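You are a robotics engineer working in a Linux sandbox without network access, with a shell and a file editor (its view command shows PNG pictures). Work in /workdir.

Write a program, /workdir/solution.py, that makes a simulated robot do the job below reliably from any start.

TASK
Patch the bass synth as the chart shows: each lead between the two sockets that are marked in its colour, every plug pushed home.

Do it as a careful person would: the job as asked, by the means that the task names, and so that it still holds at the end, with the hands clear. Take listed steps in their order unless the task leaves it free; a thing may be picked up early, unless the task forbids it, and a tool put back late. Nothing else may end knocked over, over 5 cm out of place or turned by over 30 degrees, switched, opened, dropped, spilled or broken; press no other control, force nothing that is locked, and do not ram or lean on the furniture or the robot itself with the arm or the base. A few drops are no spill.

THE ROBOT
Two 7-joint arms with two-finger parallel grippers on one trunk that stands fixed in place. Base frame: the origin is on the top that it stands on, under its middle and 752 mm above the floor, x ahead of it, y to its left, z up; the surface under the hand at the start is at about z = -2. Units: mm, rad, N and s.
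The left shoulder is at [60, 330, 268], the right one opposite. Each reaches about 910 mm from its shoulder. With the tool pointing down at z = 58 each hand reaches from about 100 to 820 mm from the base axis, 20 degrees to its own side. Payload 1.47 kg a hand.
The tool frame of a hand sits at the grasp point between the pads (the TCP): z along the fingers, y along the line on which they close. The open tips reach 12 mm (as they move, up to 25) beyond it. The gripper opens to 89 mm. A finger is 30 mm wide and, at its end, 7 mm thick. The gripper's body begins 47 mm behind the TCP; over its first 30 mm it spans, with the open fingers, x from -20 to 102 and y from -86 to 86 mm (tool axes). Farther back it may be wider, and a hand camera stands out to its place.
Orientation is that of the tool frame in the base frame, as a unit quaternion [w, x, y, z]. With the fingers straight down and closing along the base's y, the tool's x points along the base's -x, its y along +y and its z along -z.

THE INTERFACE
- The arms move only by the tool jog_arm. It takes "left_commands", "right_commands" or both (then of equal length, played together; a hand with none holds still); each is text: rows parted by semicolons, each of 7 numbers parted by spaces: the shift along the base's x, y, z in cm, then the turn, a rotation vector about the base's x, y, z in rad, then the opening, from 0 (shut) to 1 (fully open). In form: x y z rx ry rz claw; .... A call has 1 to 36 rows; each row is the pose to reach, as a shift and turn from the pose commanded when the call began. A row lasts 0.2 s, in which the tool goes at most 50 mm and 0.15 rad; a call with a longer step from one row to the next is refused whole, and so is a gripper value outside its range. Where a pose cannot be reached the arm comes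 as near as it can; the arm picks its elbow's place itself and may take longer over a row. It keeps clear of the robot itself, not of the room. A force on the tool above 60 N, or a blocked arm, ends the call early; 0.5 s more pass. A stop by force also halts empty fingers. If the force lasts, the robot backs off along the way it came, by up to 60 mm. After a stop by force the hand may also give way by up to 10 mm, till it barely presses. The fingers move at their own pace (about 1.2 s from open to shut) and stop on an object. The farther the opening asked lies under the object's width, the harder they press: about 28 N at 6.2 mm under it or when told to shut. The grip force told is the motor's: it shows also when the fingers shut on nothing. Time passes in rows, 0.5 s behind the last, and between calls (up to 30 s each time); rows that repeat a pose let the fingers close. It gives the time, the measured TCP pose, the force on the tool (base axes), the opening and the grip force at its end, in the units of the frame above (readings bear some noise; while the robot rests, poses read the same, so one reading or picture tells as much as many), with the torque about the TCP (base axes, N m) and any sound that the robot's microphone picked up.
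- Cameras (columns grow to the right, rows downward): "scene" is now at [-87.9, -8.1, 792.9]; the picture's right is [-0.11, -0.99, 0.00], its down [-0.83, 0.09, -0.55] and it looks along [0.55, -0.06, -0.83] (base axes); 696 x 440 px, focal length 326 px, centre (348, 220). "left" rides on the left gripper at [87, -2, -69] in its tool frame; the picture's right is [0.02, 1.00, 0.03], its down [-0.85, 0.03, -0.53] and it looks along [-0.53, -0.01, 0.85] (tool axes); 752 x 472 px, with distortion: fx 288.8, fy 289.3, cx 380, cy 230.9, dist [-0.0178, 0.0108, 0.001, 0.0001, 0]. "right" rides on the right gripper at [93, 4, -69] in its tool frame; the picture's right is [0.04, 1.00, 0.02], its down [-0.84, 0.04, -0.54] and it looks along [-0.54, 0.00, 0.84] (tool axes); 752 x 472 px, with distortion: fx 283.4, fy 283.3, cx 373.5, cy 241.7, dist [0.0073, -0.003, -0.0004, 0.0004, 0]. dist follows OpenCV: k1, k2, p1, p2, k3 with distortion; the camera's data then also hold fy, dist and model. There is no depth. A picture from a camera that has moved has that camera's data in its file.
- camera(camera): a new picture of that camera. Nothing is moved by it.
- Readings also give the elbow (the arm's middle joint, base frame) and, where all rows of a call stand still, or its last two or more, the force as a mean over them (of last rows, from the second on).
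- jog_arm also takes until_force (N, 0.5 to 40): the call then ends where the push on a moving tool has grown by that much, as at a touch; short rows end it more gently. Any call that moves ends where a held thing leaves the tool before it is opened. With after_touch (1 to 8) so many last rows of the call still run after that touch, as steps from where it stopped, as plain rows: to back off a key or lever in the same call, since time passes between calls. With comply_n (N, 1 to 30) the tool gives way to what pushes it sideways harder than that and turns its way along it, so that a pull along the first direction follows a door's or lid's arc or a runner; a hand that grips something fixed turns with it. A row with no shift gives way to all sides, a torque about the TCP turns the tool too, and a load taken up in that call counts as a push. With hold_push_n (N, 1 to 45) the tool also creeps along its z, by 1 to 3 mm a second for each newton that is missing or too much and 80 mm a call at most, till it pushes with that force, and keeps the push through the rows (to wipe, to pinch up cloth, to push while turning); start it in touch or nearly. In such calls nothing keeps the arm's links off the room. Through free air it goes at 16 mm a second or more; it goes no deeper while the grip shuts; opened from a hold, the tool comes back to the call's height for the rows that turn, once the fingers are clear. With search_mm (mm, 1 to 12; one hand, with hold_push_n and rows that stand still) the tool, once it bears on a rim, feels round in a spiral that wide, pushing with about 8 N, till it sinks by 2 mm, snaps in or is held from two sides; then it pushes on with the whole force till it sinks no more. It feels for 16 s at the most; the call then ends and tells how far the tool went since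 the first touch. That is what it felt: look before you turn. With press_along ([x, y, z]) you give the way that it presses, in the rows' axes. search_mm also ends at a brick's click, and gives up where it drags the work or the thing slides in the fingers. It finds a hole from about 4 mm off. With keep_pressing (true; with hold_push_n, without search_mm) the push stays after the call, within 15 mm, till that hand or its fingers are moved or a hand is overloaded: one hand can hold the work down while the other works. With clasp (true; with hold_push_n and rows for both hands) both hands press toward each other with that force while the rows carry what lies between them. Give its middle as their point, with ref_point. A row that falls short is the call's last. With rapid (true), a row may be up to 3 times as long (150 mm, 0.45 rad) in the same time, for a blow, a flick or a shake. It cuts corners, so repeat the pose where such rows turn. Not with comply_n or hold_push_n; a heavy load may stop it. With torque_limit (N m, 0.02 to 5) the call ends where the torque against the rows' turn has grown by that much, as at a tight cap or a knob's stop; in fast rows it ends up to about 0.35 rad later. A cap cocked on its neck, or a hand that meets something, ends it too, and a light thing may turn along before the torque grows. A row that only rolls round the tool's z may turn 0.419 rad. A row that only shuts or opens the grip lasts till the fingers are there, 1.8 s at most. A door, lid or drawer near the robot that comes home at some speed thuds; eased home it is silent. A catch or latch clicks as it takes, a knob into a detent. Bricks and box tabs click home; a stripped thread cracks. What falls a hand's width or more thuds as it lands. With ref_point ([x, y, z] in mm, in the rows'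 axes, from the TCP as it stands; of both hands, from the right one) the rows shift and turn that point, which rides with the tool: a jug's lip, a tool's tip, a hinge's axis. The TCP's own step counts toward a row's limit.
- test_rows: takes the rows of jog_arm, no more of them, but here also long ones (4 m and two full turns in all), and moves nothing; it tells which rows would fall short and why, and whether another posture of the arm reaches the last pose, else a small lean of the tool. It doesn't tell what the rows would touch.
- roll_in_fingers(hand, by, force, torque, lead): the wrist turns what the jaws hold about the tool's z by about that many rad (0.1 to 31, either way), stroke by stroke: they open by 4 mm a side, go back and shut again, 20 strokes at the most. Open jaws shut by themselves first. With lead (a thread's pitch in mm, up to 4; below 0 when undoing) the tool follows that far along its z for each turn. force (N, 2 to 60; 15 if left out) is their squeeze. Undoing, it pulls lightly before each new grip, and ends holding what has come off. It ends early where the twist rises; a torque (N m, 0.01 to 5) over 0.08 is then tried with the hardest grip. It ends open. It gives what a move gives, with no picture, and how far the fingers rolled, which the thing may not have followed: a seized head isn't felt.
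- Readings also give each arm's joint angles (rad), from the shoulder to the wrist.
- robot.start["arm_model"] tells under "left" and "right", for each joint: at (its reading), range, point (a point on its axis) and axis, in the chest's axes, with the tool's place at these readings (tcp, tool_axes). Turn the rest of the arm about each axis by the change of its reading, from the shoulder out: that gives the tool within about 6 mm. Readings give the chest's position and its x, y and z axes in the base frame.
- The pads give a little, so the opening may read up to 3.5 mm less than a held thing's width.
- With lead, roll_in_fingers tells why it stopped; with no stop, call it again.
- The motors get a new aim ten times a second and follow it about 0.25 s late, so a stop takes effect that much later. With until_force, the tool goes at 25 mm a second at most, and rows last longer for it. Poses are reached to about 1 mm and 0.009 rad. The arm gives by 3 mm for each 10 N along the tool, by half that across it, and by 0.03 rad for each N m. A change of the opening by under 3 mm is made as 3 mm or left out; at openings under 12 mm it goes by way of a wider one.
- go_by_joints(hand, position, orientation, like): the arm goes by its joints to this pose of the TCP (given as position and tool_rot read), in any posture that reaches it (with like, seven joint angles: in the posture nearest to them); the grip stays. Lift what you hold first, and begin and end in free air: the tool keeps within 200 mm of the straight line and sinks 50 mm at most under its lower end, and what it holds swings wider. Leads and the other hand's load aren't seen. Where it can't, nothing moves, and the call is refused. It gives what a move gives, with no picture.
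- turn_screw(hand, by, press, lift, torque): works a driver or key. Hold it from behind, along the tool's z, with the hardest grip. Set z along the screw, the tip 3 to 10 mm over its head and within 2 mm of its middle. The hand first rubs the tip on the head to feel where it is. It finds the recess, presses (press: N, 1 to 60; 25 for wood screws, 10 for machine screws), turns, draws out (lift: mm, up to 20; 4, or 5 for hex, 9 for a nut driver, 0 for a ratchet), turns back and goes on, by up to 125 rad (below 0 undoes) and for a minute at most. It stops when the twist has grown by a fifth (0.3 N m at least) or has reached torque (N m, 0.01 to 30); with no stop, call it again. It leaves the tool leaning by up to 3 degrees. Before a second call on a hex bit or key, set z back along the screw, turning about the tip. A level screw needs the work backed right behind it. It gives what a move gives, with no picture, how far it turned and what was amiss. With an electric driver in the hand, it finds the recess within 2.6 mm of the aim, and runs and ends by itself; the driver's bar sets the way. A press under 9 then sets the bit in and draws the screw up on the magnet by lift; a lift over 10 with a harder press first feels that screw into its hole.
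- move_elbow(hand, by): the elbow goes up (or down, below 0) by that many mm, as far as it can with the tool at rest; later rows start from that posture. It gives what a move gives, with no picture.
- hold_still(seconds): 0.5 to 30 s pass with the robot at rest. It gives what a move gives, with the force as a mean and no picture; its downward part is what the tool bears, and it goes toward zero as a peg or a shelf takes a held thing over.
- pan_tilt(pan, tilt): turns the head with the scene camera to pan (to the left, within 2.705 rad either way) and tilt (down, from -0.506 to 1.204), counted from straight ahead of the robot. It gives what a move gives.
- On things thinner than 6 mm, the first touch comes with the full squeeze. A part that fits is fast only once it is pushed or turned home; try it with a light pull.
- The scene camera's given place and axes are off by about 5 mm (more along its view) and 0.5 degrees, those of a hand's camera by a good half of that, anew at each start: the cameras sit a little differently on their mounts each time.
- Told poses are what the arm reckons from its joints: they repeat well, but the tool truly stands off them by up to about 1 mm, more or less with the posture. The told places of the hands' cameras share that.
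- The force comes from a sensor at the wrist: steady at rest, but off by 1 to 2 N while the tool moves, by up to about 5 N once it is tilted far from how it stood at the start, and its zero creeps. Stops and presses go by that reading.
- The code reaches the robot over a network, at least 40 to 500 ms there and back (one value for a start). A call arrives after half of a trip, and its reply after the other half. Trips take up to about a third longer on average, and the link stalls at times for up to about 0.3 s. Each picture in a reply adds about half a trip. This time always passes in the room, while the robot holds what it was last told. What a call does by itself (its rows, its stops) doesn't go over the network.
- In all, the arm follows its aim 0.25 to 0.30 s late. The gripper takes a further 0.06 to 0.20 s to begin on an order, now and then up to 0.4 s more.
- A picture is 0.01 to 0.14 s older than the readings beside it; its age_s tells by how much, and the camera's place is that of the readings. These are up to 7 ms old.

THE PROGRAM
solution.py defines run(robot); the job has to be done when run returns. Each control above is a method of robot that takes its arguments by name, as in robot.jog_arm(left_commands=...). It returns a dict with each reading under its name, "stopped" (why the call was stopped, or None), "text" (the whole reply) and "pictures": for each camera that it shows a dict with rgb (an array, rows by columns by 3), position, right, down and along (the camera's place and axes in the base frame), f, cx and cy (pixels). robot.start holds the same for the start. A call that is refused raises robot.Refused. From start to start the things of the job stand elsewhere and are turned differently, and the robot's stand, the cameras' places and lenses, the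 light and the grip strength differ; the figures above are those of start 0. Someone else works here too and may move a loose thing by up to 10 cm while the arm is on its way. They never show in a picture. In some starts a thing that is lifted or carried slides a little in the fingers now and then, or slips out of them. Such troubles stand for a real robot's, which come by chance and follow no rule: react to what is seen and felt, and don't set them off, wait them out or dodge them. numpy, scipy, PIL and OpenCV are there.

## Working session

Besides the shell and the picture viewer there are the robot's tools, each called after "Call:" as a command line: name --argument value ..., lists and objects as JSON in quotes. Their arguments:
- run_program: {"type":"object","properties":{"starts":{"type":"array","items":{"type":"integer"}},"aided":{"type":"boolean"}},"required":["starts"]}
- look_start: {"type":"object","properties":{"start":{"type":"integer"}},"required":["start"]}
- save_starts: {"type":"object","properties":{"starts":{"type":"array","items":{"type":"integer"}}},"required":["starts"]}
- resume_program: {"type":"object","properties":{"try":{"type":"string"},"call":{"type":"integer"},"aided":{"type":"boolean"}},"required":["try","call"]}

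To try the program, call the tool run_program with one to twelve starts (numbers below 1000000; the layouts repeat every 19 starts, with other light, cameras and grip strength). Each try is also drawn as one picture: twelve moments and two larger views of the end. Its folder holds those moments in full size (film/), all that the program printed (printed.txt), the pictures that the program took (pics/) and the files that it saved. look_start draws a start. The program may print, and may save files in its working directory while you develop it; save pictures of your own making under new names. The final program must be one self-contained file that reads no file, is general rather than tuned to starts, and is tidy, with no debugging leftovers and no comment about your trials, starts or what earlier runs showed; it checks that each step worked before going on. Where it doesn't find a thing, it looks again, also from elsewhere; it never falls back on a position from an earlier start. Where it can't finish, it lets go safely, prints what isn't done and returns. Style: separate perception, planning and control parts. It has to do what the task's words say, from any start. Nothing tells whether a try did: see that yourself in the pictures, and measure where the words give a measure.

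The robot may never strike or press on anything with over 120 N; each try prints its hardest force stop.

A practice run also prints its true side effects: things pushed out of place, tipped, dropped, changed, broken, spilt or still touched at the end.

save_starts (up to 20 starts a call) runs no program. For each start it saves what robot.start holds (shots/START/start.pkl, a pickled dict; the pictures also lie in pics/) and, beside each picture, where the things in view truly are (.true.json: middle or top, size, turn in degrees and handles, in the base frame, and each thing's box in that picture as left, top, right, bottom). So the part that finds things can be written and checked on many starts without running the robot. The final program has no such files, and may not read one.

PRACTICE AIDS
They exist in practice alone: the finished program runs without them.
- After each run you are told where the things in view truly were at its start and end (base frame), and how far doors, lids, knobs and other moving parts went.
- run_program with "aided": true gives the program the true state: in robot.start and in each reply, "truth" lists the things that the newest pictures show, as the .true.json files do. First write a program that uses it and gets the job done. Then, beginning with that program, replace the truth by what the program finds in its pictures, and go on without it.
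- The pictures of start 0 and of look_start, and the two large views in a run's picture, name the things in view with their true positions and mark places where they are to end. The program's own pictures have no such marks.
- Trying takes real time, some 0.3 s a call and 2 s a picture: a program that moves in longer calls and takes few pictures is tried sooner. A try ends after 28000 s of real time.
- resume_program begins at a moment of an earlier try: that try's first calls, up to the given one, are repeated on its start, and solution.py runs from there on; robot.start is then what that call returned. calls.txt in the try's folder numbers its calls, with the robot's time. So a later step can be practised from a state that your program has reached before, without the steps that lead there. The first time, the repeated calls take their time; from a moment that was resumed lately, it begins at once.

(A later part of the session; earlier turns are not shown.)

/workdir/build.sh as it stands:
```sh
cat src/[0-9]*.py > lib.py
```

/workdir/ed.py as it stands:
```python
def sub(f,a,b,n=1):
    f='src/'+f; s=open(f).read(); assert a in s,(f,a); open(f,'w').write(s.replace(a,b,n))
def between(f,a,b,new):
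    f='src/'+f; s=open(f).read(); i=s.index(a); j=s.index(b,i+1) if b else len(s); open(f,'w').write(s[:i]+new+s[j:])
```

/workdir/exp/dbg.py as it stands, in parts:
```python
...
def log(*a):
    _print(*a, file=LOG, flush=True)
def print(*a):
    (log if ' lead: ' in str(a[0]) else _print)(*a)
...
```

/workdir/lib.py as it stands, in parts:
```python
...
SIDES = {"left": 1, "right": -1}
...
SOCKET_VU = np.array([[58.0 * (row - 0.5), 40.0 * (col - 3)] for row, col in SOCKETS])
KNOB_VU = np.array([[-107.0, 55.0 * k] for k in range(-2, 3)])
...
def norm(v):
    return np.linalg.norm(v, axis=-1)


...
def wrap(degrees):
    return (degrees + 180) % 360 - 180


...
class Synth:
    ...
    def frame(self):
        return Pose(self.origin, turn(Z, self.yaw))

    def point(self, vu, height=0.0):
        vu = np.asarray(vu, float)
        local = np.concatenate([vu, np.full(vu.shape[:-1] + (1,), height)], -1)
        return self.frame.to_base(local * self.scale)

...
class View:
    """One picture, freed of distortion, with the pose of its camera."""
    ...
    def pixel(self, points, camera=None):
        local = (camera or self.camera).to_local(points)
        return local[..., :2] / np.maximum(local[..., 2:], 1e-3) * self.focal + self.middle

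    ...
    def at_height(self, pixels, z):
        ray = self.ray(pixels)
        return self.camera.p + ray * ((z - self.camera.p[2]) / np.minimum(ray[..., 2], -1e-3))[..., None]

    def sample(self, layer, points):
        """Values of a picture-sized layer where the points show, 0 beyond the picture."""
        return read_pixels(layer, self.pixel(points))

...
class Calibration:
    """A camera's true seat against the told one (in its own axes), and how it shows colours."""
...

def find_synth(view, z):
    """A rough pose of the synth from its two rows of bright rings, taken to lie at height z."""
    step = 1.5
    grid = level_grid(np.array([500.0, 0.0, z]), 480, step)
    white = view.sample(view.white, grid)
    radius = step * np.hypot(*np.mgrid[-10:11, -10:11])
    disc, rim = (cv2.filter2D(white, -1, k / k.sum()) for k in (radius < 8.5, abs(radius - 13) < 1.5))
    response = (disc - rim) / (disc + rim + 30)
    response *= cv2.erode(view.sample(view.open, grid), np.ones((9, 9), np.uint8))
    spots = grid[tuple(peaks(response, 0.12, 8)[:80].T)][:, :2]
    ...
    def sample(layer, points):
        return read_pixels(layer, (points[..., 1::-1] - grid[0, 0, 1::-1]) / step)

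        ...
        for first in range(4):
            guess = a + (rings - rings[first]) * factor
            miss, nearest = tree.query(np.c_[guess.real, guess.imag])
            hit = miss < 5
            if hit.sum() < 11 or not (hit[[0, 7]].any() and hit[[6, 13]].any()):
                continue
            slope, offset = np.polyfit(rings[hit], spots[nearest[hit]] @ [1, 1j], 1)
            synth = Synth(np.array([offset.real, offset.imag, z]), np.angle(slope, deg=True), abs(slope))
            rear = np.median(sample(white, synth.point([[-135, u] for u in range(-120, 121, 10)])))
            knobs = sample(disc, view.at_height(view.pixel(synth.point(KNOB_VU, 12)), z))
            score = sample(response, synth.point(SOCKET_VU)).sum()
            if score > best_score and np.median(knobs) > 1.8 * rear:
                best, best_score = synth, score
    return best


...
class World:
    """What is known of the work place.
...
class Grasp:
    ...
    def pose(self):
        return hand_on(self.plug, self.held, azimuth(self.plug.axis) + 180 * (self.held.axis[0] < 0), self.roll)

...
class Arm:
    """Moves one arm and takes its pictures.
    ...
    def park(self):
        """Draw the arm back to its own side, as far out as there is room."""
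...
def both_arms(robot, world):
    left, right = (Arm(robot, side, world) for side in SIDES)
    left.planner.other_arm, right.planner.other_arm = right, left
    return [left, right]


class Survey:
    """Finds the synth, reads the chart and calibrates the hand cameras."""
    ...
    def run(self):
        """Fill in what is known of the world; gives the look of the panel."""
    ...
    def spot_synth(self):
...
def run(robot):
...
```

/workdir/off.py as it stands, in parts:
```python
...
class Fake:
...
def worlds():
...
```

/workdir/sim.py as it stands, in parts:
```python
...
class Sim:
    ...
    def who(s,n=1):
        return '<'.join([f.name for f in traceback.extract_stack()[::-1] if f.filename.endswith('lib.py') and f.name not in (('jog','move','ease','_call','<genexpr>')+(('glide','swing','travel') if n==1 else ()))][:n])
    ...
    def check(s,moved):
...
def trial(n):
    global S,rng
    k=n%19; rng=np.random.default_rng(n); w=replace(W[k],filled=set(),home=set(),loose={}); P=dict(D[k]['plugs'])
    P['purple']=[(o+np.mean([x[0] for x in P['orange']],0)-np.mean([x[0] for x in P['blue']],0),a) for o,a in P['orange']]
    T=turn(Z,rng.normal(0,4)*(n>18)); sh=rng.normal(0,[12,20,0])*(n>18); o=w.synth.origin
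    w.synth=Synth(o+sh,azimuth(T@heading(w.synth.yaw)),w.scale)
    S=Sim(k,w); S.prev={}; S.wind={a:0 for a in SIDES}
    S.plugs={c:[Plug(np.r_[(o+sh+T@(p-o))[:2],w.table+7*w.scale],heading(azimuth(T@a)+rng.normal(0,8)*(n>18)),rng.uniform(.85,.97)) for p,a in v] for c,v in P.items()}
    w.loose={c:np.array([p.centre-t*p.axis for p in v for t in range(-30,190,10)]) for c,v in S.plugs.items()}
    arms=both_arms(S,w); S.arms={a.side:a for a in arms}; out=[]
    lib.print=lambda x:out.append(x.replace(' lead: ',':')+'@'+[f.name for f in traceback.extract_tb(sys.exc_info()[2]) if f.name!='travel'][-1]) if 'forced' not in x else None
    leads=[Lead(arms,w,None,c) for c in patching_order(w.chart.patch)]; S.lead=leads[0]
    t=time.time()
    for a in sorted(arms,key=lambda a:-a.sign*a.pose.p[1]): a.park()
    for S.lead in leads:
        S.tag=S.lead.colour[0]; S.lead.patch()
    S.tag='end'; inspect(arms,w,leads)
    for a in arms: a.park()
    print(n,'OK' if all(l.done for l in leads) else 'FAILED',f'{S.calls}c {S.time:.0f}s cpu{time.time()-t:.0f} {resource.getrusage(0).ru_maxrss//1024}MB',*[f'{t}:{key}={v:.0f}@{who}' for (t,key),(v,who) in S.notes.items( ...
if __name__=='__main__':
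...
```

View /workdir/shots/396/pics/000_left.png

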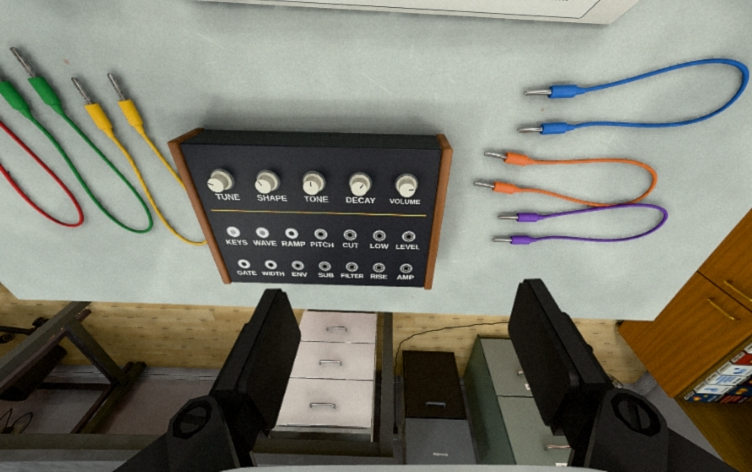

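```bash
cd /workdir && python3 - <<'E'
from off import *
for k,w in worlds().items(): print(k,w.synth.origin,round(w.synth.yaw,1),round(w.scale,3),w.chart.frame.p, w.chart.patch if k<2 else '')
E
sed -n 75,200p src/11_panel.py
```

```text
0 [528.5 -67.1  59.5] -1.9 0.994 [280.9   6.5  77.1] {'red': [(0, 0), (0, 3)], 'purple': [(0, 1), (1, 1)], 'green': [(0, 2), (1, 4)], 'orange': [(0, 4), (1, 5)], 'blue': [(0, 5), (1, 6)], 'yellow': [(1, 0), (1, 2)]}
1 [526.1  33.7  52.6] -10.0 0.983 [242.3  39.9  72.6] {'red': [(0, 0), (0, 3)], 'purple': [(0, 1), (1, 1)], 'green': [(0, 2), (1, 4)], 'orange': [(0, 4), (1, 5)], 'blue': [(0, 5), (1, 6)], 'yellow': [(1, 0), (1, 2)]}
2 [578.4  58.5  53.2] 3.7 0.938 [290.6 -26.8  77.2] 
3 [549.3 -24.1  64.1] -0.3 1.014 [269.3 -61.6  81.3] 
4 [504.1  86.9  57.8] -5.3 1.044 [235.8  14.8  74.8] 
5 [548.8 -30.   63.3] 2.0 1.035 [257.6 -21.1  82.2] 
6 [474.6 123.1  57.8] 20.5 1.034 [223.1  28.5  75.6] 
7 [ 548.2 -131.1   63.3] -4.2 1.034 [275.   -9.5  82.7] 
8 [490.1 148.3  58.4] -8.1 0.96 [239.2  38.6  77.6] 
9 [549.7 -16.4  57.9] -9.0 0.988 [239.3  -8.8  77.7] 
10 [538.2   1.1  56.7] 10.5 1.025 [251.7 -10.4  72.7] 
11 [ 474.1 -166.2   50.6] -10.0 0.94 [230.1  -1.8  73.1] 
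12 [562.5   4.1  58. ] -6.5 1.07 [260.2 -36.   73.4] 
13 [539.2  -1.9  56.8] 20.5 0.929 [283.3 -19.8  76.7] 
14 [533.8  71.7  58.3] -5.4 0.952 [238.8 -27.8  83.4] 
15 [557.5   0.1  50.6] 3.6 0.936 [257.  -41.6  71.2] 
16 [ 532.  -149.1   49.8] -5.3 0.949 [233.1 -26.2  70.4] 
17 [567.6  13.7  62.3] 7.9 1.037 [264.8 -11.2  77.2] 
18 [518.6  88.1  58.9] 7.6 1.034 [248.    0.1  76.1] 
            parts = [seat / spread for seat in seats.values()] + [x[17:] / 0.4]
            for (view, rings), sag in zip(seen, x[17:].reshape(-1, 3)):
                camera = Calibration(seats[view.side]).correct(view.told).shifted(sag)
                parts.append((view.pixel(points[list(rings)], camera) - list(rings.values())).ravel() / 0.2)
            return np.concatenate(parts)

        start = np.r_[synth.origin, synth.yaw, synth.scale, np.zeros(12 + 3 * len(seen))]
        x = least_squares(errors, least_squares(errors, start, x_scale="jac").x, loss="soft_l1", x_scale="jac").x
        synth = Synth(x[:3], x[3], x[4])
        for side, seat in zip(SIDES, x[5:17].reshape(2, 6)):
            own = [view for view, _ in seen if view.side == side]
            calibrations[side] = Calibration(seat, white_balance(own, synth), lead_hues(own, synth))
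        for view in views:
            view.calibrate(calibrations[view.side])
    return synth, calibrations


def white_balance(views, synth):
    """Channel gains that make the sockets' rings grey."""
    points = synth.point(SOCKET_VU)[:, None] + 6.5 * synth.scale * heading(np.arange(0, 360, 30))
    colours = np.concatenate([np.stack([view.sample(view.rgb[..., k], points).ravel() for k in range(3)], 1)
                              for view in views])
    colours = colours[(colours.max(1) < 245) & (colours.min(1) > 70)]
    if len(colours) < 20:
        return np.ones(3)
    return np.median(colours.mean(1, keepdims=True) / colours, 0)


def lead_points(view, colour, synth):
    """Points of the table beside the synth where something thin shows in a lead's colour."""
    points = level_grid(synth.point([-60, 0], -CASE_HEIGHT), 480, 2).reshape(-1, 3)
    v = synth.frame.to_local(points)[:, 0]
    points = points[(synth.outside(points) > 60) & (-200 < v) & (v < 80)]
    thin = cv2.morphologyEx(view.chroma, cv2.MORPH_TOPHAT, np.ones((21, 21), np.uint8)) > 50
    return points[view.sample(view.cover(colour) * view.open * thin * (view.saturation > 0.58), points) > 0.9]


def lead_hues(views, synth):
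    """The hues in which a camera shows the leads that lie beside the synth."""
    hues = dict(HUES)
    for colour, usual in HUES.items():
        offs = []
        for view in views:
            columns, rows = view.pixel(lead_points(view, colour, synth)).round().astype(int).T
            offs += list(wrap(view.hue[rows, columns] - usual))
        if len(offs) > 30:
            hues[colour] = usual + float(np.clip(np.median(offs), -9, 9))
    return hues


class PanelPrint:
    """The look of the panel's rings and lettering, by which the synth is found again after it has moved."""

    STEP = 2.0
    PLACES = np.stack(np.meshgrid(np.arange(-88, 63, STEP), np.arange(-142, 143, STEP), indexing="ij"), -1)

    def __init__(self, views, synth):
        points = synth.point(self.PLACES)
        shots = np.array([self._lettering(view, points, 1.0) for view in views])
        shots[:, 0] /= np.maximum(np.percentile(shots[:, 0] * shots[:, 1], 97, axis=(1, 2), keepdims=True), 20)
        self.look = np.ma.median(np.ma.masked_where(shots[:, 1] < 0.5, shots[:, 0]), 0).filled(0).astype(np.float32)

    @staticmethod
    def _layers(view, blur):
        plain = cv2.erode(view.open * (view.chroma < 45), np.ones((5, 5), np.uint8))
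        bright = cv2.morphologyEx(view.white, cv2.MORPH_TOPHAT, np.ones((45, 45), np.uint8))
        return cv2.GaussianBlur(bright, (0, 0), blur), plain

    def _lettering(self, view, points, blur):
        return [view.sample(layer, points) for layer in self._layers(view, blur)]

    def locate(self, views, synth):
        """The synth as it stands now and how well its print matches there, from 0 to 1."""
        near, match = self._refine(views, synth)
        if match < 0.8:
            far, far_match = self._refine(views, self._search(views, synth))
            if far_match > max(match + 0.1, 0.72):
                return far, far_match
        return near, match

    def _refine(self, views, synth):
        places, look = self.PLACES.reshape(-1, 2)[::3], cv2.GaussianBlur(self.look, (0, 0), 0.6).ravel()[::3]
        parts = []
        for view in views:
            bright, plain = self._layers(view, 1.2)
            points = synth.point(places)
            shown = (view.sample(plain, points) > 0.5) & (unit(view.camera.p - points)[:, 2] > 0.36)
            if shown.sum() > 150:
                parts.append((view, bright, places[shown], unit(look[shown] - look[shown].mean())))
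        if not parts:
            return synth, 0.0

        def placed(x):
            return Synth(np.r_[x[:2], synth.origin[2]], x[2], synth.scale)

        def score(placings):
            matches = []
            for view, bright, shown, wanted in parts:
                seen = view.sample(bright, np.array([placed(x).point(shown) for x in placings]))
                matches.append(unit(seen - seen.mean(1, keepdims=True)) @ wanted)
            return np.average(matches, 0, [len(part[2]) for part in parts])

        best, match = climb(score, np.r_[synth.origin[:2], synth.yaw], [1.2, 1.2, 0.5], 5)
        return placed(best), match

    def _search(self, views, synth):
        best, best_match = synth, 0.0
        look = cv2.GaussianBlur(self.look, (0, 0), 1.2)
        ticks = np.arange(-330, 331, self.STEP)
        places = np.stack(np.meshgrid(ticks, ticks, indexing="ij"), -1)
        layers = [np.multiply(*self._layers(view, 1.0)) for view in views]
        for twist in range(-24, 25, 3):
            turned = Synth(synth.origin, synth.yaw + twist, synth.scale)
            seen = np.max([view.sample(layer, turned.point(places)) for view, layer in zip(views, layers)], 0)
            seen = cv2.GaussianBlur(seen, (0, 0), 1.2)
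            seen += 6 * (np.indices(seen.shape).sum(0) % 2)
            _, match, _, (col, row) = cv2.minMaxLoc(cv2.matchTemplate(seen, look, cv2.TM_CCOEFF_NORMED))
            if match > best_match:
                origin = turned.point(places[row, col] - self.PLACES[0, 0])
                best, best_match = Synth(origin, turned.yaw, synth.scale), match
        return best
```

Call:
save_starts --starts '[1007,1008,1009,1010,1011,1012,1013,1014,1015,1016,1017,1018,1019,1020,1021,1022,1023,1024,1025]'

```text
shots/1007: start.pkl, pics/000_scene.true.json, pics/000_right.true.json, pics/000_left.true.json
shots/1008: start.pkl, pics/000_scene.true.json, pics/000_right.true.json, pics/000_left.true.json
shots/1009: start.pkl, pics/000_scene.true.json, pics/000_right.true.json, pics/000_left.true.json
shots/1010: start.pkl, pics/000_scene.true.json, pics/000_right.true.json, pics/000_left.true.json
shots/1011: start.pkl, pics/000_scene.true.json, pics/000_right.true.json, pics/000_left.true.json
shots/1012: start.pkl, pics/000_scene.true.json, pics/000_right.true.json, pics/000_left.true.json
shots/1013: start.pkl, pics/000_scene.true.json, pics/000_right.true.json, pics/000_left.true.json
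shots/1014: start.pkl, pics/000_scene.true.json, pics/000_right.true.json, pics/000_left.true.json
shots/1015: start.pkl, pics/000_scene.true.json, pics/000_right.true.json, pics/000_left.true.json
shots/1016: start.pkl, pics/000_scene.true.json, pics/000_right.true.json, pics/000_left.true.json
shots/1017: start.pkl, pics/000_scene.true.json, pics/000_right.true.json, pics/000_left.true.json
shots/1018: start.pkl, pics/000_scene.true.json, pics/000_right.true.json, pics/000_left.true.json
shots/1019: start.pkl, pics/000_scene.true.json, pics/000_right.true.json, pics/000_left.true.json
shots/1020: start.pkl, pics/000_scene.true.json, pics/000_right.true.json, pics/000_left.true.json
shots/1021: start.pkl, pics/000_scene.true.json, pics/000_right.true.json, pics/000_left.true.json
shots/1022: start.pkl, pics/000_scene.true.json, pics/000_right.true.json, pics/000_left.true.json
shots/1023: start.pkl, pics/000_scene.true.json, pics/000_right.true.json, pics/000_left.true.json
shots/1024: start.pkl, pics/000_scene.true.json, pics/000_right.true.json, pics/000_left.true.json
shots/1025: start.pkl, pics/000_scene.true.json, pics/000_right.true.json, pics/000_left.true.json
```

Call:
save_starts --starts '[1026,1027,1028,1029,1030,1031,1032,1033,1034,1035,1036,1037,1038,1039,1040,1041,1042,1043,1044]'

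```text
shots/1026: start.pkl, pics/000_scene.true.json, pics/000_right.true.json, pics/000_left.true.json
shots/1027: start.pkl, pics/000_scene.true.json, pics/000_right.true.json, pics/000_left.true.json
shots/1028: start.pkl, pics/000_scene.true.json, pics/000_right.true.json, pics/000_left.true.json
shots/1029: start.pkl, pics/000_scene.true.json, pics/000_right.true.json, pics/000_left.true.json
shots/1030: start.pkl, pics/000_scene.true.json, pics/000_right.true.json, pics/000_left.true.json
shots/1031: start.pkl, pics/000_scene.true.json, pics/000_right.true.json, pics/000_left.true.json
shots/1032: start.pkl, pics/000_scene.true.json, pics/000_right.true.json, pics/000_left.true.json
shots/1033: start.pkl, pics/000_scene.true.json, pics/000_right.true.json, pics/000_left.true.json
shots/1034: start.pkl, pics/000_scene.true.json, pics/000_right.true.json, pics/000_left.true.json
shots/1035: start.pkl, pics/000_scene.true.json, pics/000_right.true.json, pics/000_left.true.json
shots/1036: start.pkl, pics/000_scene.true.json, pics/000_right.true.json, pics/000_left.true.json
shots/1037: start.pkl, pics/000_scene.true.json, pics/000_right.true.json, pics/000_left.true.json
shots/1038: start.pkl, pics/000_scene.true.json, pics/000_right.true.json, pics/000_left.true.json
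shots/1039: start.pkl, pics/000_scene.true.json, pics/000_right.true.json, pics/000_left.true.json
shots/1040: start.pkl, pics/000_scene.true.json, pics/000_right.true.json, pics/000_left.true.json
shots/1041: start.pkl, pics/000_scene.true.json, pics/000_right.true.json, pics/000_left.true.json
shots/1042: start.pkl, pics/000_scene.true.json, pics/000_right.true.json, pics/000_left.true.json
shots/1043: start.pkl, pics/000_scene.true.json, pics/000_right.true.json, pics/000_left.true.json
shots/1044: start.pkl, pics/000_scene.true.json, pics/000_right.true.json, pics/000_left.true.json
```

Call:
save_starts --starts '[1045,1046,1047,1048,1049,1050,1051,1052,1053,1054,1055,1056,1057,1058,1059,1060,1061,1062,1063]'

```text
shots/1045: start.pkl, pics/000_scene.true.json, pics/000_right.true.json, pics/000_left.true.json
shots/1046: start.pkl, pics/000_scene.true.json, pics/000_right.true.json, pics/000_left.true.json
shots/1047: start.pkl, pics/000_scene.true.json, pics/000_right.true.json, pics/000_left.true.json
shots/1048: start.pkl, pics/000_scene.true.json, pics/000_right.true.json, pics/000_left.true.json
shots/1049: start.pkl, pics/000_scene.true.json, pics/000_right.true.json, pics/000_left.true.json
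shots/1050: start.pkl, pics/000_scene.true.json, pics/000_right.true.json, pics/000_left.true.json
shots/1051: start.pkl, pics/000_scene.true.json, pics/000_right.true.json, pics/000_left.true.json
shots/1052: start.pkl, pics/000_scene.true.json, pics/000_right.true.json, pics/000_left.true.json
shots/1053: start.pkl, pics/000_scene.true.json, pics/000_right.true.json, pics/000_left.true.json
shots/1054: start.pkl, pics/000_scene.true.json, pics/000_right.true.json, pics/000_left.true.json
shots/1055: start.pkl, pics/000_scene.true.json, pics/000_right.true.json, pics/000_left.true.json
shots/1056: start.pkl, pics/000_scene.true.json, pics/000_right.true.json, pics/000_left.true.json
shots/1057: start.pkl, pics/000_scene.true.json, pics/000_right.true.json, pics/000_left.true.json
shots/1058: start.pkl, pics/000_scene.true.json, pics/000_right.true.json, pics/000_left.true.json
shots/1059: start.pkl, pics/000_scene.true.json, pics/000_right.true.json, pics/000_left.true.json
shots/1060: start.pkl, pics/000_scene.true.json, pics/000_right.true.json, pics/000_left.true.json
shots/1061: start.pkl, pics/000_scene.true.json, pics/000_right.true.json, pics/000_left.true.json
shots/1062: start.pkl, pics/000_scene.true.json, pics/000_right.true.json, pics/000_left.true.json
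shots/1063: start.pkl, pics/000_scene.true.json, pics/000_right.true.json, pics/000_left.true.json
```

```bash
cd /workdir && nproc; free -g | head -2; cat > e.py <<'E'
from ed import *
sub('11_panel.py','''            rear = np.median(sample(white, synth.point([[-135, u] for u in range(-120, 121, 10)])))
            knobs = sample(disc, view.at_height(view.pixel(synth.point(KNOB_VU, 12)), z))
            score = sample(response, synth.point(SOCKET_VU)).sum()
            if score > best_score and np.median(knobs) > 1.8 * rear:
''','''            row = synth.point(np.linspace(KNOB_VU[0], KNOB_VU[-1], 2 * len(KNOB_VU) - 1), 12)
            shades = np.log(sample(disc, view.at_height(view.pixel(row), z)) + 10)
            knobs = np.median(np.minimum(shades[:-1:2], shades[2::2]) - shades[1::2])
            score = sample(response, synth.point(SOCKET_VU)).sum() + knobs
            KN.append((round(synth.yaw), round(float(knobs), 2)))
            if score > best_score and knobs > 0.3:
''')
sub('11_panel.py','def find_synth','KN=[]\ndef find_synth')
E
python3 e.py; cat > t28.py <<'E'
import os; os.environ['OMP_NUM_THREADS']=os.environ['OPENBLAS_NUM_THREADS']='1'
from off import *
import lib
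W=worlds()
for k in map(int,sys.argv[1:]):
    w=World(table=0.0); F=Fake(k); arms=both_arms(F,w); T=W[k%19].synth; out=[]
    for side in ('left','right','scene'):
        arm=[a for a in arms if a.side==side]
        v=View(F.start['pictures'][side],side,arm[0].pose) if arm else View(F.start['pictures'][side])
        KN=getattr(lib,'KN',[]); KN.clear(); s=find_synth(v,62)
        good=[b for a,b in KN if abs(a)<90]; bad=[b for a,b in KN if abs(a)>=90]
        out.append(f"{side[0]}: "+(f"{norm((s.origin-T.origin)[:2]):3.0f}mm {wrap(s.yaw-T.yaw):4.0f}deg" if s else '-'*13)+f" ({max(good,default=np.nan):5.2f} {max(bad,default=np.nan):5.2f})")
    print(k,k%19,*out,*[a.pose.p.round() for a in arms],flush=True)
E
sh build.sh; ls shots | sort -n | NOBUILD=1 xargs -P 4 -n 20 python3 t28.py | sort -n
```

```text
2
               total        used        free      shared  buff/cache   available
Mem:               3           0           3           0           0           3
0 0 l:   5mm    0deg ( 1.47 -0.01) r: ------------- (  nan   nan) s:   5mm   -0deg ( 1.55 -0.01) [462.  14. 337.] [ 452. -421.  279.]
1 1 l:  10mm    0deg ( 1.49 -0.01) r: ------------- (  nan   nan) s:   9mm    1deg ( 1.59 -0.02) [416. 201. 318.] [ 665. -330.  217.]
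2 2 l:   7mm   -0deg ( 0.93 -0.34) r:   9mm   -0deg ( 1.31 -0.16) s:   8mm   -0deg ( 1.49 -0.03) [397. 237. 311.] [ 368. -131.  349.]
3 3 l:   2mm    1deg ( 1.07 -0.03) r:   3mm    0deg ( 1.12 -0.03) s:   3mm    0deg ( 1.42  0.00) [380.  97. 297.] [ 377. -268.  353.]
4 4 l:   8mm    0deg ( 1.24 -0.01) r:   5mm    0deg ( 1.18  0.00) s:   7mm   -0deg ( 1.49 -0.00) [318. 227. 368.] [ 450. -110.  259.]
5 5 l:   6mm    0deg ( 1.25 -0.06) r:   4mm    0deg ( 1.29 -0.58) s:  12mm    1deg ( 1.55 -0.02) [381.  89. 326.] [ 354. -167.  323.]
6 6 l:   4mm    0deg ( 1.36 -0.00) r: ------------- (  nan   nan) s:   5mm    1deg ( 1.41 -0.02) [371. 278. 369.] [ 665. -330.  216.]
7 7 l:   2mm    0deg ( 1.49 -0.14) r:   3mm    0deg ( 0.52 -0.01) s:  12mm    0deg ( 1.55 -0.06) [389. -40. 296.] [ 478. -459.  311.]
8 8 l:   7mm   -0deg ( 1.10 -0.01) r: ------------- (  nan   nan) s:   5mm   -0deg ( 1.18 -0.02) [372. 276. 324.] [ 665. -329.  216.]
9 9 l:   6mm    0deg ( 1.30 -0.10) r:   6mm    0deg ( 1.32 -0.06) s:   6mm   -1deg ( 1.73 -0.01) [367. 136. 351.] [ 428. -178.  286.]
10 10 l:   9mm    0deg ( 1.20 -0.14) r:   7mm    0deg ( 1.06 -0.75) s:  10mm   -0deg ( 1.36 -1.38) [384.  74. 293.] [ 388. -254.  351.]
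11 11 l:   9mm   -0deg ( 1.69 -0.01) r:  13mm    0deg ( 1.80 -0.01) s:   4mm    0deg ( 1.49  0.00) [462. -22. 258.] [ 349. -304.  299.]
12 12 l:   2mm   -0deg ( 0.99 -0.49) r:   5mm    0deg ( 1.06 -0.11) s:   9mm    0deg ( 1.41 -0.22) [352. 170. 344.] [ 361. -152.  329.]
13 13 l:   4mm    0deg ( 1.29 -0.03) r:   3mm   -0deg ( 1.09 -0.04) s:  13mm    0deg ( 1.56 -0.05) [378. 101. 341.] [ 373. -274.  299.]
14 14 l:   4mm    0deg ( 1.38 -0.13) r:   6mm   -0deg ( 1.19 -0.13) s:   7mm    0deg ( 1.64 -0.02) [357. 161. 335.] [ 373. -120.  328.]
15 15 l:  12mm    0deg ( 1.22 -0.04) r:  15mm    0deg ( 1.37 -0.49) s:  20mm   -0deg ( 1.46 -0.06) [386.  66. 323.] [ 403. -228.  298.]
16 16 l:  14mm    0deg ( 1.19 -0.35) r: ------------- (  nan   nan) s:   8mm   -0deg ( 1.43 -0.01) [462.  19. 265.] [ 274. -280.  277.]
17 17 l:   8mm    0deg ( 1.17 -0.01) r:   1mm   -0deg ( 0.98 -0.12) s:   4mm    0deg ( 1.59  0.31) [386.  65. 301.] [ 392. -245.  298.]
18 18 l:   5mm   -0deg ( 1.42 -0.03) r:   8mm    0deg ( 1.07 -0.14) s:   5mm    0deg ( 1.50 -0.01) [415. 207. 314.] [ 365. -141.  324.]
19 0 l:   5mm   -0deg ( 1.23 -0.01) r:   2mm   -0deg ( 1.16 -0.02) s:   5mm    0deg ( 1.51 -0.01) [319.  30. 372.] [ 363. -346.  356.]
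391 11 l:  12mm    0deg ( 0.96  0.00) r:  11mm   -0deg ( 1.12 -0.00) s:   7mm    0deg ( 1.10 -0.00) [390.  42. 285.] [ 342. -312.  349.]
396 16 l:  14mm    0deg ( 1.16 -0.03) r: ------------- (  nan   nan) s:  12mm    0deg ( 1.65  0.11) [388. -45. 284.] [ 264. -290.  280.]
1007 0 l:   6mm   -0deg ( 0.83 -0.02) r:   4mm   -0deg ( 0.90 -0.08) s:   6mm   -1deg ( 1.43 -0.25) [387.  56. 280.] [ 391. -347.  360.]
1008 1 l:  13mm    0deg ( 1.29 -0.12) r: ------------- (  nan   nan) s:   9mm    1deg ( 1.47 -0.02) [416. 202. 288.] [ 550. -331.  288.]
1009 2 l:  16mm    0deg ( 1.18 -0.12) r:  13mm   -0deg ( 1.42 -0.33) s:   3mm    0deg ( 1.84 -0.03) [353. 170. 349.] [379. -99. 306.]
1010 3 l:   4mm    0deg ( 0.88 -0.47) r:   6mm    0deg ( 1.00 -0.05) s:  16mm    0deg ( 1.51 -1.04) [383.  80. 294.] [ 404. -318.  353.]
1011 4 l:   7mm    0deg ( 1.31 -0.03) r:   2mm   -0deg ( 1.30 -0.73) s:  11mm    0deg ( 1.83 -0.00) [403. 228. 287.] [382. -91. 323.]
1012 5 l:   5mm    1deg ( 1.25  0.04) r:   5mm    0deg ( 1.41 -0.48) s:   3mm   -0deg ( 1.62 -0.02) [365. 142. 309.] [ 405. -222.  276.]
1013 6 l:   6mm    0deg ( 1.46 -0.02) r: ------------- (  nan   nan) s:   9mm   -0deg ( 1.78 -0.03) [348. 179. 329.] [ 665. -330.  217.]
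1014 7 l:   5mm    0deg ( 1.46 -0.65) r:   3mm   -0deg ( 0.86 -0.01) s:  21mm    1deg ( 1.51 -0.28) [462. -20. 282.] [ 420. -484.  319.]
1015 8 l:   5mm   -0deg ( 1.22 -0.01) r: ------------- (  nan   nan) s:  16mm   -0deg ( 1.47 -0.01) [410. 343. 306.] [ 550. -331.  306.]
1016 9 l:   2mm    0deg ( 0.90 -0.05) r:   7mm    0deg ( 0.99 -0.15) s:  16mm   -0deg ( 1.48 -0.05) [464. 166. 290.] [ 330. -211.  360.]
1017 10 l:  11mm   -0deg ( 1.20 -0.15) r:   8mm    0deg ( 1.29  0.11) s:   4mm    0deg ( 1.40 -0.01) [382.  85. 307.] [ 342. -189.  355.]
1018 11 l:  12mm   -0deg ( 1.52  0.00) r:  11mm   -1deg ( 1.21  0.00) s:   5mm    0deg ( 1.31 -0.00) [462. -16. 340.] [ 333. -322.  342.]
1019 12 l:   1mm    0deg ( 1.31 -0.18) r:   5mm    0deg ( 1.38 -0.02) s:   7mm    0deg ( 1.89 -0.36) [426. 182. 269.] [ 351. -174.  324.]
1020 13 l:   4mm    0deg ( 1.07 -0.01) r:   6mm    1deg ( 1.03 -0.01) s:   6mm    1deg ( 1.63 -0.03) [373. 118. 354.] [ 410. -314.  372.]
1021 14 l:   7mm   -0deg ( 1.43 -0.18) r:   6mm    0deg ( 1.24 -0.50) s:   2mm    0deg ( 1.59 -0.01) [352. 171. 323.] [ 365. -144.  372.]
1022 15 l:  15mm   -0deg ( 1.09 -0.02) r:  10mm    0deg ( 1.18 -0.07) s:   4mm   -0deg ( 1.70 -0.07) [370. 129. 358.] [ 414. -207.  313.]
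1023 16 l:  14mm   -0deg ( 1.54 -0.07) r: ------------- ( 0.00 -0.02) s:  12mm    0deg ( 1.47 -0.01) [462. -31. 283.] [ 550. -330.  216.]
1024 17 l:   4mm    0deg ( 1.17 -0.28) r:  10mm    0deg ( 1.05 -0.33) s:  10mm    0deg ( 1.43 -0.05) [382.  88. 312.] [ 417. -199.  294.]
1025 18 l:   7mm   -0deg ( 1.16 -0.05) r:   4mm   -1deg ( 1.26 -0.03) s:  11mm    0deg ( 1.64 -0.01) [327. 214. 355.] [ 450. -110.  282.]
1026 0 l:   1mm    0deg ( 1.21 -0.02) r:   6mm    0deg ( 0.89 -0.01) s:   6mm    0deg ( 1.79 -0.13) [389.  42. 334.] [ 436. -395.  323.]
1027 1 l:   4mm    0deg ( 1.45 -0.41) r: ------------- (  nan -0.01) s:   9mm    1deg ( 1.90 -0.01) [369. 130. 306.] [ 550. -331.  305.]
1028 2 l:   7mm    0deg ( 1.10 -0.03) r:   9mm   -0deg ( 1.37 -0.15) s:   4mm   -0deg ( 1.50 -0.08) [398. 235. 320.] [ 378. -104.  351.]
1029 3 l:   1mm    0deg ( 1.18 -0.07) r:   7mm    0deg ( 1.04 -0.09) s:  17mm   -1deg ( 1.31 -0.12) [386.  65. 346.] [ 349. -304.  356.]
1030 4 l:   7mm    0deg ( 1.20 -0.03) r:  10mm    0deg ( 1.19 -0.00) s:   4mm    1deg ( 1.31 -0.00) [397. 239. 292.] [ 372. -122.  322.]
1031 5 l:   2mm    1deg ( 1.01 -0.04) r:   3mm    0deg ( 1.24 -0.95) s:   6mm    0deg ( 1.48 -0.04) [366. 138. 314.] [ 339. -195.  371.]
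1032 6 l:   6mm    0deg ( 1.48 -0.01) r: ------------- (  nan   nan) s:  13mm    0deg ( 1.46 -0.03) [420. 282. 353.] [ 665. -330.  216.]
1033 7 l:   4mm    0deg ( 1.33 -0.01) r:  14mm    0deg ( 0.70 -0.01) s:  10mm   -1deg ( 1.45 -0.04) [462.  28. 347.] [ 444. -480.  325.]
1034 8 l:   3mm   -1deg ( 1.25 -0.00) r: ------------- (  nan   nan) s:   2mm   -1deg ( 1.50 -0.01) [398. 236. 292.] [ 434. -330.  291.]
1035 9 l:   7mm   -0deg ( 1.31 -0.25) r:   3mm    0deg ( 1.36 -0.04) s:   7mm   -0deg ( 1.64 -0.02) [364. 144. 311.] [ 359. -156.  322.]
1036 10 l:   6mm    0deg ( 1.25 -0.01) r:  10mm    1deg ( 1.42 -0.25) s:   5mm    0deg ( 1.48  0.05) [384.  80. 349.] [ 354. -168.  333.]
1037 11 l:  10mm    0deg ( 1.58 -0.01) r:  12mm   -0deg ( 1.73 -0.01) s:  16mm    0deg ( 1.85 -0.02) [462. -34. 234.] [ 371. -320.  302.]
1038 12 l:   7mm    0deg ( 1.28 -0.33) r:   7mm    1deg ( 0.92 -0.11) s:   4mm   -0deg ( 1.51 -0.13) [372. 121. 344.] [ 399. -234.  314.]
1039 13 l:   6mm    0deg ( 1.03 -0.02) r:   2mm    0deg ( 0.90 -0.02) s:   7mm    0deg ( 1.40 -0.38) [386.  66. 292.] [ 378. -267.  310.]
1040 14 l:   5mm   -0deg ( 0.97 -0.41) r:   8mm    0deg ( 0.95 -0.17) s:   5mm   -0deg ( 1.39 -0.03) [400. 233. 287.] [ 367. -136.  317.]
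1041 15 l:  12mm    0deg ( 1.27 -0.01) r:  16mm   -0deg ( 1.41 -0.22) s:  21mm   -0deg ( 1.38  0.01) [385.  73. 353.] [ 349. -177.  344.]
1042 16 l:  15mm   -0deg ( 1.69 -0.80) r:   7mm    0deg ( 1.22 -0.01) s:  10mm    1deg ( 1.73  0.28) [460. -50. 233.] [ 550. -330.  216.]
1043 17 l:   4mm    1deg ( 1.03 -0.07) r:   9mm    0deg ( 0.99 -0.08) s:   8mm    1deg ( 1.57 -0.08) [367. 136. 359.] [ 399. -235.  335.]
1044 18 l:   5mm   -0deg ( 1.11 -0.08) r:   3mm   -0deg ( 1.11 -0.18) s:   3mm   -0deg ( 1.66 -0.03) [387. 254. 310.] [ 375. -113.  339.]
1045 0 l:   6mm   -0deg ( 1.11 -0.02) r:   7mm   -0deg ( 1.11 -0.24) s:   6mm    0deg ( 1.48 -0.01) [386.  66. 286.] [ 373. -275.  313.]
1046 1 l:  10mm    0deg ( 1.27 -0.32) r: ------------- (-0.12 -0.01) s:  13mm    0deg ( 1.43 -0.01) [423. 187. 281.] [ 550. -330.  282.]
1047 2 l:   9mm   -0deg ( 1.12 -0.03) r:  15mm    0deg ( 1.20 -0.08) s:  13mm    0deg ( 1.51 -0.04) [360. 154. 364.] [ 447. -120.  279.]
1048 3 l:   5mm    0deg ( 1.26 -0.10) r:   2mm   -0deg ( 1.59 -0.24) s:   6mm   -0deg ( 1.58  0.00) [383.  81. 324.] [ 332. -206.  361.]
1049 4 l:   6mm   -0deg ( 1.17 -0.95) r:   1mm    0deg ( 1.44 -0.01) s:  11mm    0deg ( 1.49 -0.02) [438. 307. 290.] [492. -94. 277.]
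1050 5 l:   3mm    0deg ( 1.30 -0.01) r:   2mm   -0deg ( 1.30 -0.41) s:  10mm    0deg ( 1.57  0.03) [378. 100. 320.] [ 392. -245.  296.]
1051 6 l:   4mm   -0deg ( 0.72 -0.01) r: ------------- (  nan   nan) s:   5mm    0deg ( 1.60 -0.02) [450. 279. 264.] [ 550. -330.  263.]
1052 7 l:   5mm    0deg ( 1.53 -0.05) r:   7mm    0deg ( 0.96 -0.04) s:   6mm   -0deg ( 1.63 -0.02) [392. -16. 370.] [ 421. -483.  321.]
1053 8 l:   4mm   -0deg ( 1.63 -0.01) r: ------------- (  nan   nan) s:  16mm   -0deg ( 1.72 -0.02) [469. 328. 274.] [ 434. -330.  273.]
1054 9 l:   5mm    0deg ( 1.26 -0.02) r:   7mm    0deg ( 1.07 -0.46) s:  17mm    0deg ( 1.57  0.02) [382.  88. 313.] [ 396. -239.  315.]
1055 10 l:   6mm    1deg ( 1.22 -0.01) r:  12mm    0deg ( 1.08 -0.03) s:   5mm   -0deg ( 1.39 -0.91) [386.  66. 299.] [ 379. -266.  292.]
1056 11 l:   9mm   -0deg ( 1.52  0.00) r: ------------- (  nan   nan) s:  10mm   -1deg ( 1.52 -0.01) [463.   0. 345.] [ 665. -330.  216.]
1057 12 l:   3mm    1deg ( 1.18 -0.10) r:   7mm    1deg ( 1.15 -0.01) s:   9mm    1deg ( 1.44 -0.18) [436. 156. 299.] [ 341. -192.  354.]
1058 13 l:   6mm    1deg ( 1.26 -0.02) r:   5mm    0deg ( 1.13 -0.02) s:   5mm   -1deg ( 1.32 -1.36) [317.  43. 372.] [ 364. -286.  362.]
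1059 14 l:   8mm    1deg ( 1.10 -0.50) r:   1mm    0deg ( 1.06 -0.27) s:   5mm    1deg ( 1.45 -0.03) [408. 219. 268.] [ 364. -144.  352.]
1060 15 l:  15mm    0deg ( 1.08 -0.01) r:  15mm   -0deg ( 0.82 -0.20) s:  16mm    0deg ( 1.49 -0.84) [387.  58. 333.] [ 373. -273.  343.]
1061 16 l:  10mm    0deg ( 1.22 -0.03) r: ------------- (  nan   nan) s:   7mm    0deg ( 1.65  0.01) [390. -38. 293.] [ 267. -286.  271.]
1062 17 l:   2mm    0deg ( 0.98 -0.12) r: ------------- (  nan   nan) s:  16mm    1deg ( 1.13 -0.30) [379.  97. 360.] [ 494. -341.  274.]
1063 18 l:   6mm   -0deg ( 1.11 -0.03) r:   9mm   -0deg ( 1.15 -0.18) s:  12mm    0deg ( 1.43 -0.01) [387. 254. 312.] [ 368. -132.  313.]
```

```bash
cd /workdir && grep -n "KN\b\|KN=" src/11_panel.py; cat > e.py <<'E'
from ed import *
sub('11_panel.py','''            KN.append((round(synth.yaw), round(float(knobs), 2)))
''','')
sub('11_panel.py','KN=[]\n','')
sub('11_panel.py','knobs > 0.3','knobs > 0.45')
E
python3 e.py; sh build.sh; cat > sim2.py <<'E'
"""Dry run of the survey from saved start postures."""
from sim import *
import sim
def survey(n):
    T=W[n%19]; true=replace(T,filled=set(),home=set(),loose={})
    S=Sim(n,true); sim.S=S; S.prev={}; S.wind={a:0 for a in SIDES}
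    w=World(table=0.0); arms=both_arms(S,w); S.arms={a.side:a for a in arms}
    looks=[]
    class V:
        def __init__(s,arm): s.side=arm.side; s.who=S.who(); looks.append(s)
        def calibrate(s,c): pass
    Arm.look=lambda a:V(a)
    sv=Survey(S,arms,w); lib.find_synth=real_find; spot=sv.spot_synth(); sv.spot_synth=lambda:spot
    NEED=int(os.environ.get('NEED',2))
    lib.read_chart=lambda views:true.chart if len(views)>=NEED else None
    lib.find_synth=lambda v,z:spot
    lib.fit_survey=lambda v,r:(true.synth,{s:Calibration() for s in SIDES})
    lib.lead_points=lambda *a:np.zeros((0,3)); lib.PanelPrint=lambda *a:None
    note=S.note
    S.note=lambda key,v,lim:note(key,v,{'link':15,'hand':15,'housing':2,'arms':20}.get(key,lim))
    S.tag='start'; S.check(list(SIDES)); S.tag='s'
    try: sv.run(); res='ok'
    except Setback as e: res='FAILED '+str(e)
    for a in arms: a.park()
    print(n,n%19,res,f'{S.calls}c',dict(Counter(v.side[0]+v.who[5:6] for v in looks)),*[f'{t}:{key}={v:.0f}@{who}' for (t,key),(v,who) in S.notes.items()],flush=True)
real_find=lib.find_synth
for n in map(int,sys.argv[1:]): survey(n)
E
time (ls shots | sort -n | NOBUILD=1 xargs -P 2 -n 20 python3 sim2.py | sort -k2,2n -k1,1n | tr -d "'{},")
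```

```text
3:KN=[]
38:            KN.append((round(synth.yaw), round(float(knobs), 2)))
0 0 ok 20c rc: 2 rp: 5 lp: 5
19 0 ok 20c rc: 2 rp: 5 lp: 5
1007 0 ok 20c rc: 2 rp: 5 lp: 5
1026 0 ok 20c rc: 2 rp: 5 lp: 5
1045 0 ok 20c rc: 2 rp: 5 lp: 5
1 1 ok 20c lc: 2 lp: 5 rp: 5
1008 1 ok 21c lc: 2 lp: 5 rp: 5
1027 1 ok 20c lc: 2 lp: 5 rp: 5
1046 1 ok 21c lc: 2 lp: 5 rp: 5
2 2 ok 21c lc: 2 lp: 5 rp: 5
1009 2 ok 21c lc: 2 lp: 5 rp: 5
1028 2 ok 21c lc: 2 lp: 5 rp: 5
1047 2 ok 21c lc: 2 lp: 5 rp: 5
3 3 ok 20c rc: 2 rp: 5 lp: 5 s:link=4@view_chart
1010 3 ok 20c rc: 2 rp: 5 lp: 5 s:link=3@view_chart
1029 3 ok 20c rc: 2 rp: 5 lp: 5 s:link=4@view_chart
1048 3 ok 20c rc: 2 rp: 5 lp: 5 s:link=6@view_chart
4 4 ok 20c lc: 2 lp: 5 rp: 5
1011 4 ok 20c lc: 2 lp: 5 rp: 5
1030 4 ok 20c lc: 2 lp: 5 rp: 5
1049 4 ok 20c lc: 2 lp: 5 rp: 5
5 5 ok 20c rc: 2 rp: 5 lp: 5
1012 5 ok 20c rc: 2 rp: 5 lp: 5
1031 5 ok 20c rc: 2 rp: 5 lp: 5
1050 5 ok 20c rc: 2 rp: 5 lp: 5
6 6 ok 19c lc: 2 lp: 5 rp: 5
1013 6 ok 19c lc: 2 lp: 5 rp: 5
1032 6 ok 19c lc: 2 lp: 5 rp: 5
1051 6 ok 20c lc: 2 lp: 5 rp: 5
7 7 ok 20c rc: 2 rp: 5 lp: 5
1014 7 ok 20c rc: 2 rp: 5 lp: 5
1033 7 ok 20c rc: 2 rp: 5 lp: 5
1052 7 ok 20c rc: 2 rp: 5 lp: 5 s:link=14@view_panel
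8 8 ok 19c lc: 2 lp: 5 rp: 5 s:housing=2@view_chart
1015 8 ok 20c lc: 2 lp: 5 rp: 5 s:housing=1@view_chart
1034 8 ok 20c lc: 2 lp: 5 rp: 5 s:housing=1@view_chart
1053 8 ok 20c lc: 2 lp: 5 rp: 5 s:housing=2@view_chart
9 9 ok 20c rc: 2 rp: 5 lp: 5
1016 9 ok 21c rc: 2 rp: 5 lp: 5
1035 9 ok 20c rc: 2 rp: 5 lp: 5
1054 9 ok 20c rc: 2 rp: 5 lp: 5
10 10 ok 20c lc: 2 lp: 5 rp: 5
1017 10 ok 20c lc: 2 lp: 5 rp: 5
1036 10 ok 20c lc: 2 lp: 5 rp: 5
1055 10 ok 20c lc: 2 lp: 5 rp: 5
11 11 ok 20c rc: 2 rp: 5 lp: 5
391 11 ok 20c rc: 2 rp: 5 lp: 5
1018 11 ok 20c rc: 2 rp: 5 lp: 5
1037 11 ok 21c rc: 2 rp: 5 lp: 5
1056 11 ok 19c rc: 2 rp: 5 lp: 5
12 12 ok 20c lc: 2 lp: 5 rp: 5
1019 12 ok 20c lc: 2 lp: 5 rp: 5
1038 12 ok 20c lc: 2 lp: 5 rp: 5
1057 12 ok 20c lc: 2 lp: 5 rp: 5
13 13 ok 20c rc: 2 rp: 5 lp: 5
1020 13 ok 20c rc: 2 rp: 5 lp: 5
1039 13 ok 20c lc: 2 lp: 5 rp: 5
1058 13 ok 20c lc: 2 lp: 5 rp: 5
14 14 ok 20c lc: 2 lp: 5 rp: 5
1021 14 ok 20c lc: 2 lp: 5 rp: 5
1040 14 ok 20c lc: 2 lp: 5 rp: 5
1059 14 ok 20c lc: 2 lp: 5 rp: 5
15 15 ok 20c lc: 2 lp: 5 rp: 5
1022 15 ok 21c lc: 2 lp: 5 rp: 5
1041 15 ok 20c lc: 2 lp: 5 rp: 5
1060 15 ok 20c lc: 2 lp: 5 rp: 5
16 16 ok 20c rc: 2 rp: 5 lp: 5 s:housing=1@view_chart
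396 16 ok 20c rc: 2 rp: 5 lp: 5
1023 16 ok 19c rc: 2 rp: 5 lp: 5 s:housing=1@view_chart
1042 16 ok 20c rc: 2 rp: 5 lp: 5 s:housing=2@view_chart
1061 16 ok 20c rc: 2 rp: 5 lp: 5 s:housing=2@view_chart
17 17 ok 20c lc: 2 lp: 5 rp: 5
1024 17 ok 21c lc: 2 lp: 5 rp: 5
1043 17 ok 20c lc: 2 lp: 5 rp: 5
1062 17 ok 21c lc: 2 lp: 5 rp: 5
18 18 ok 20c lc: 2 lp: 5 rp: 5
1025 18 ok 20c lc: 2 lp: 5 rp: 5
1044 18 ok 20c lc: 2 lp: 5 rp: 5
1063 18 ok 20c lc: 2 lp: 5 rp: 5
real	0m48.666s
user	1m34.259s
sys	0m1.258s
```

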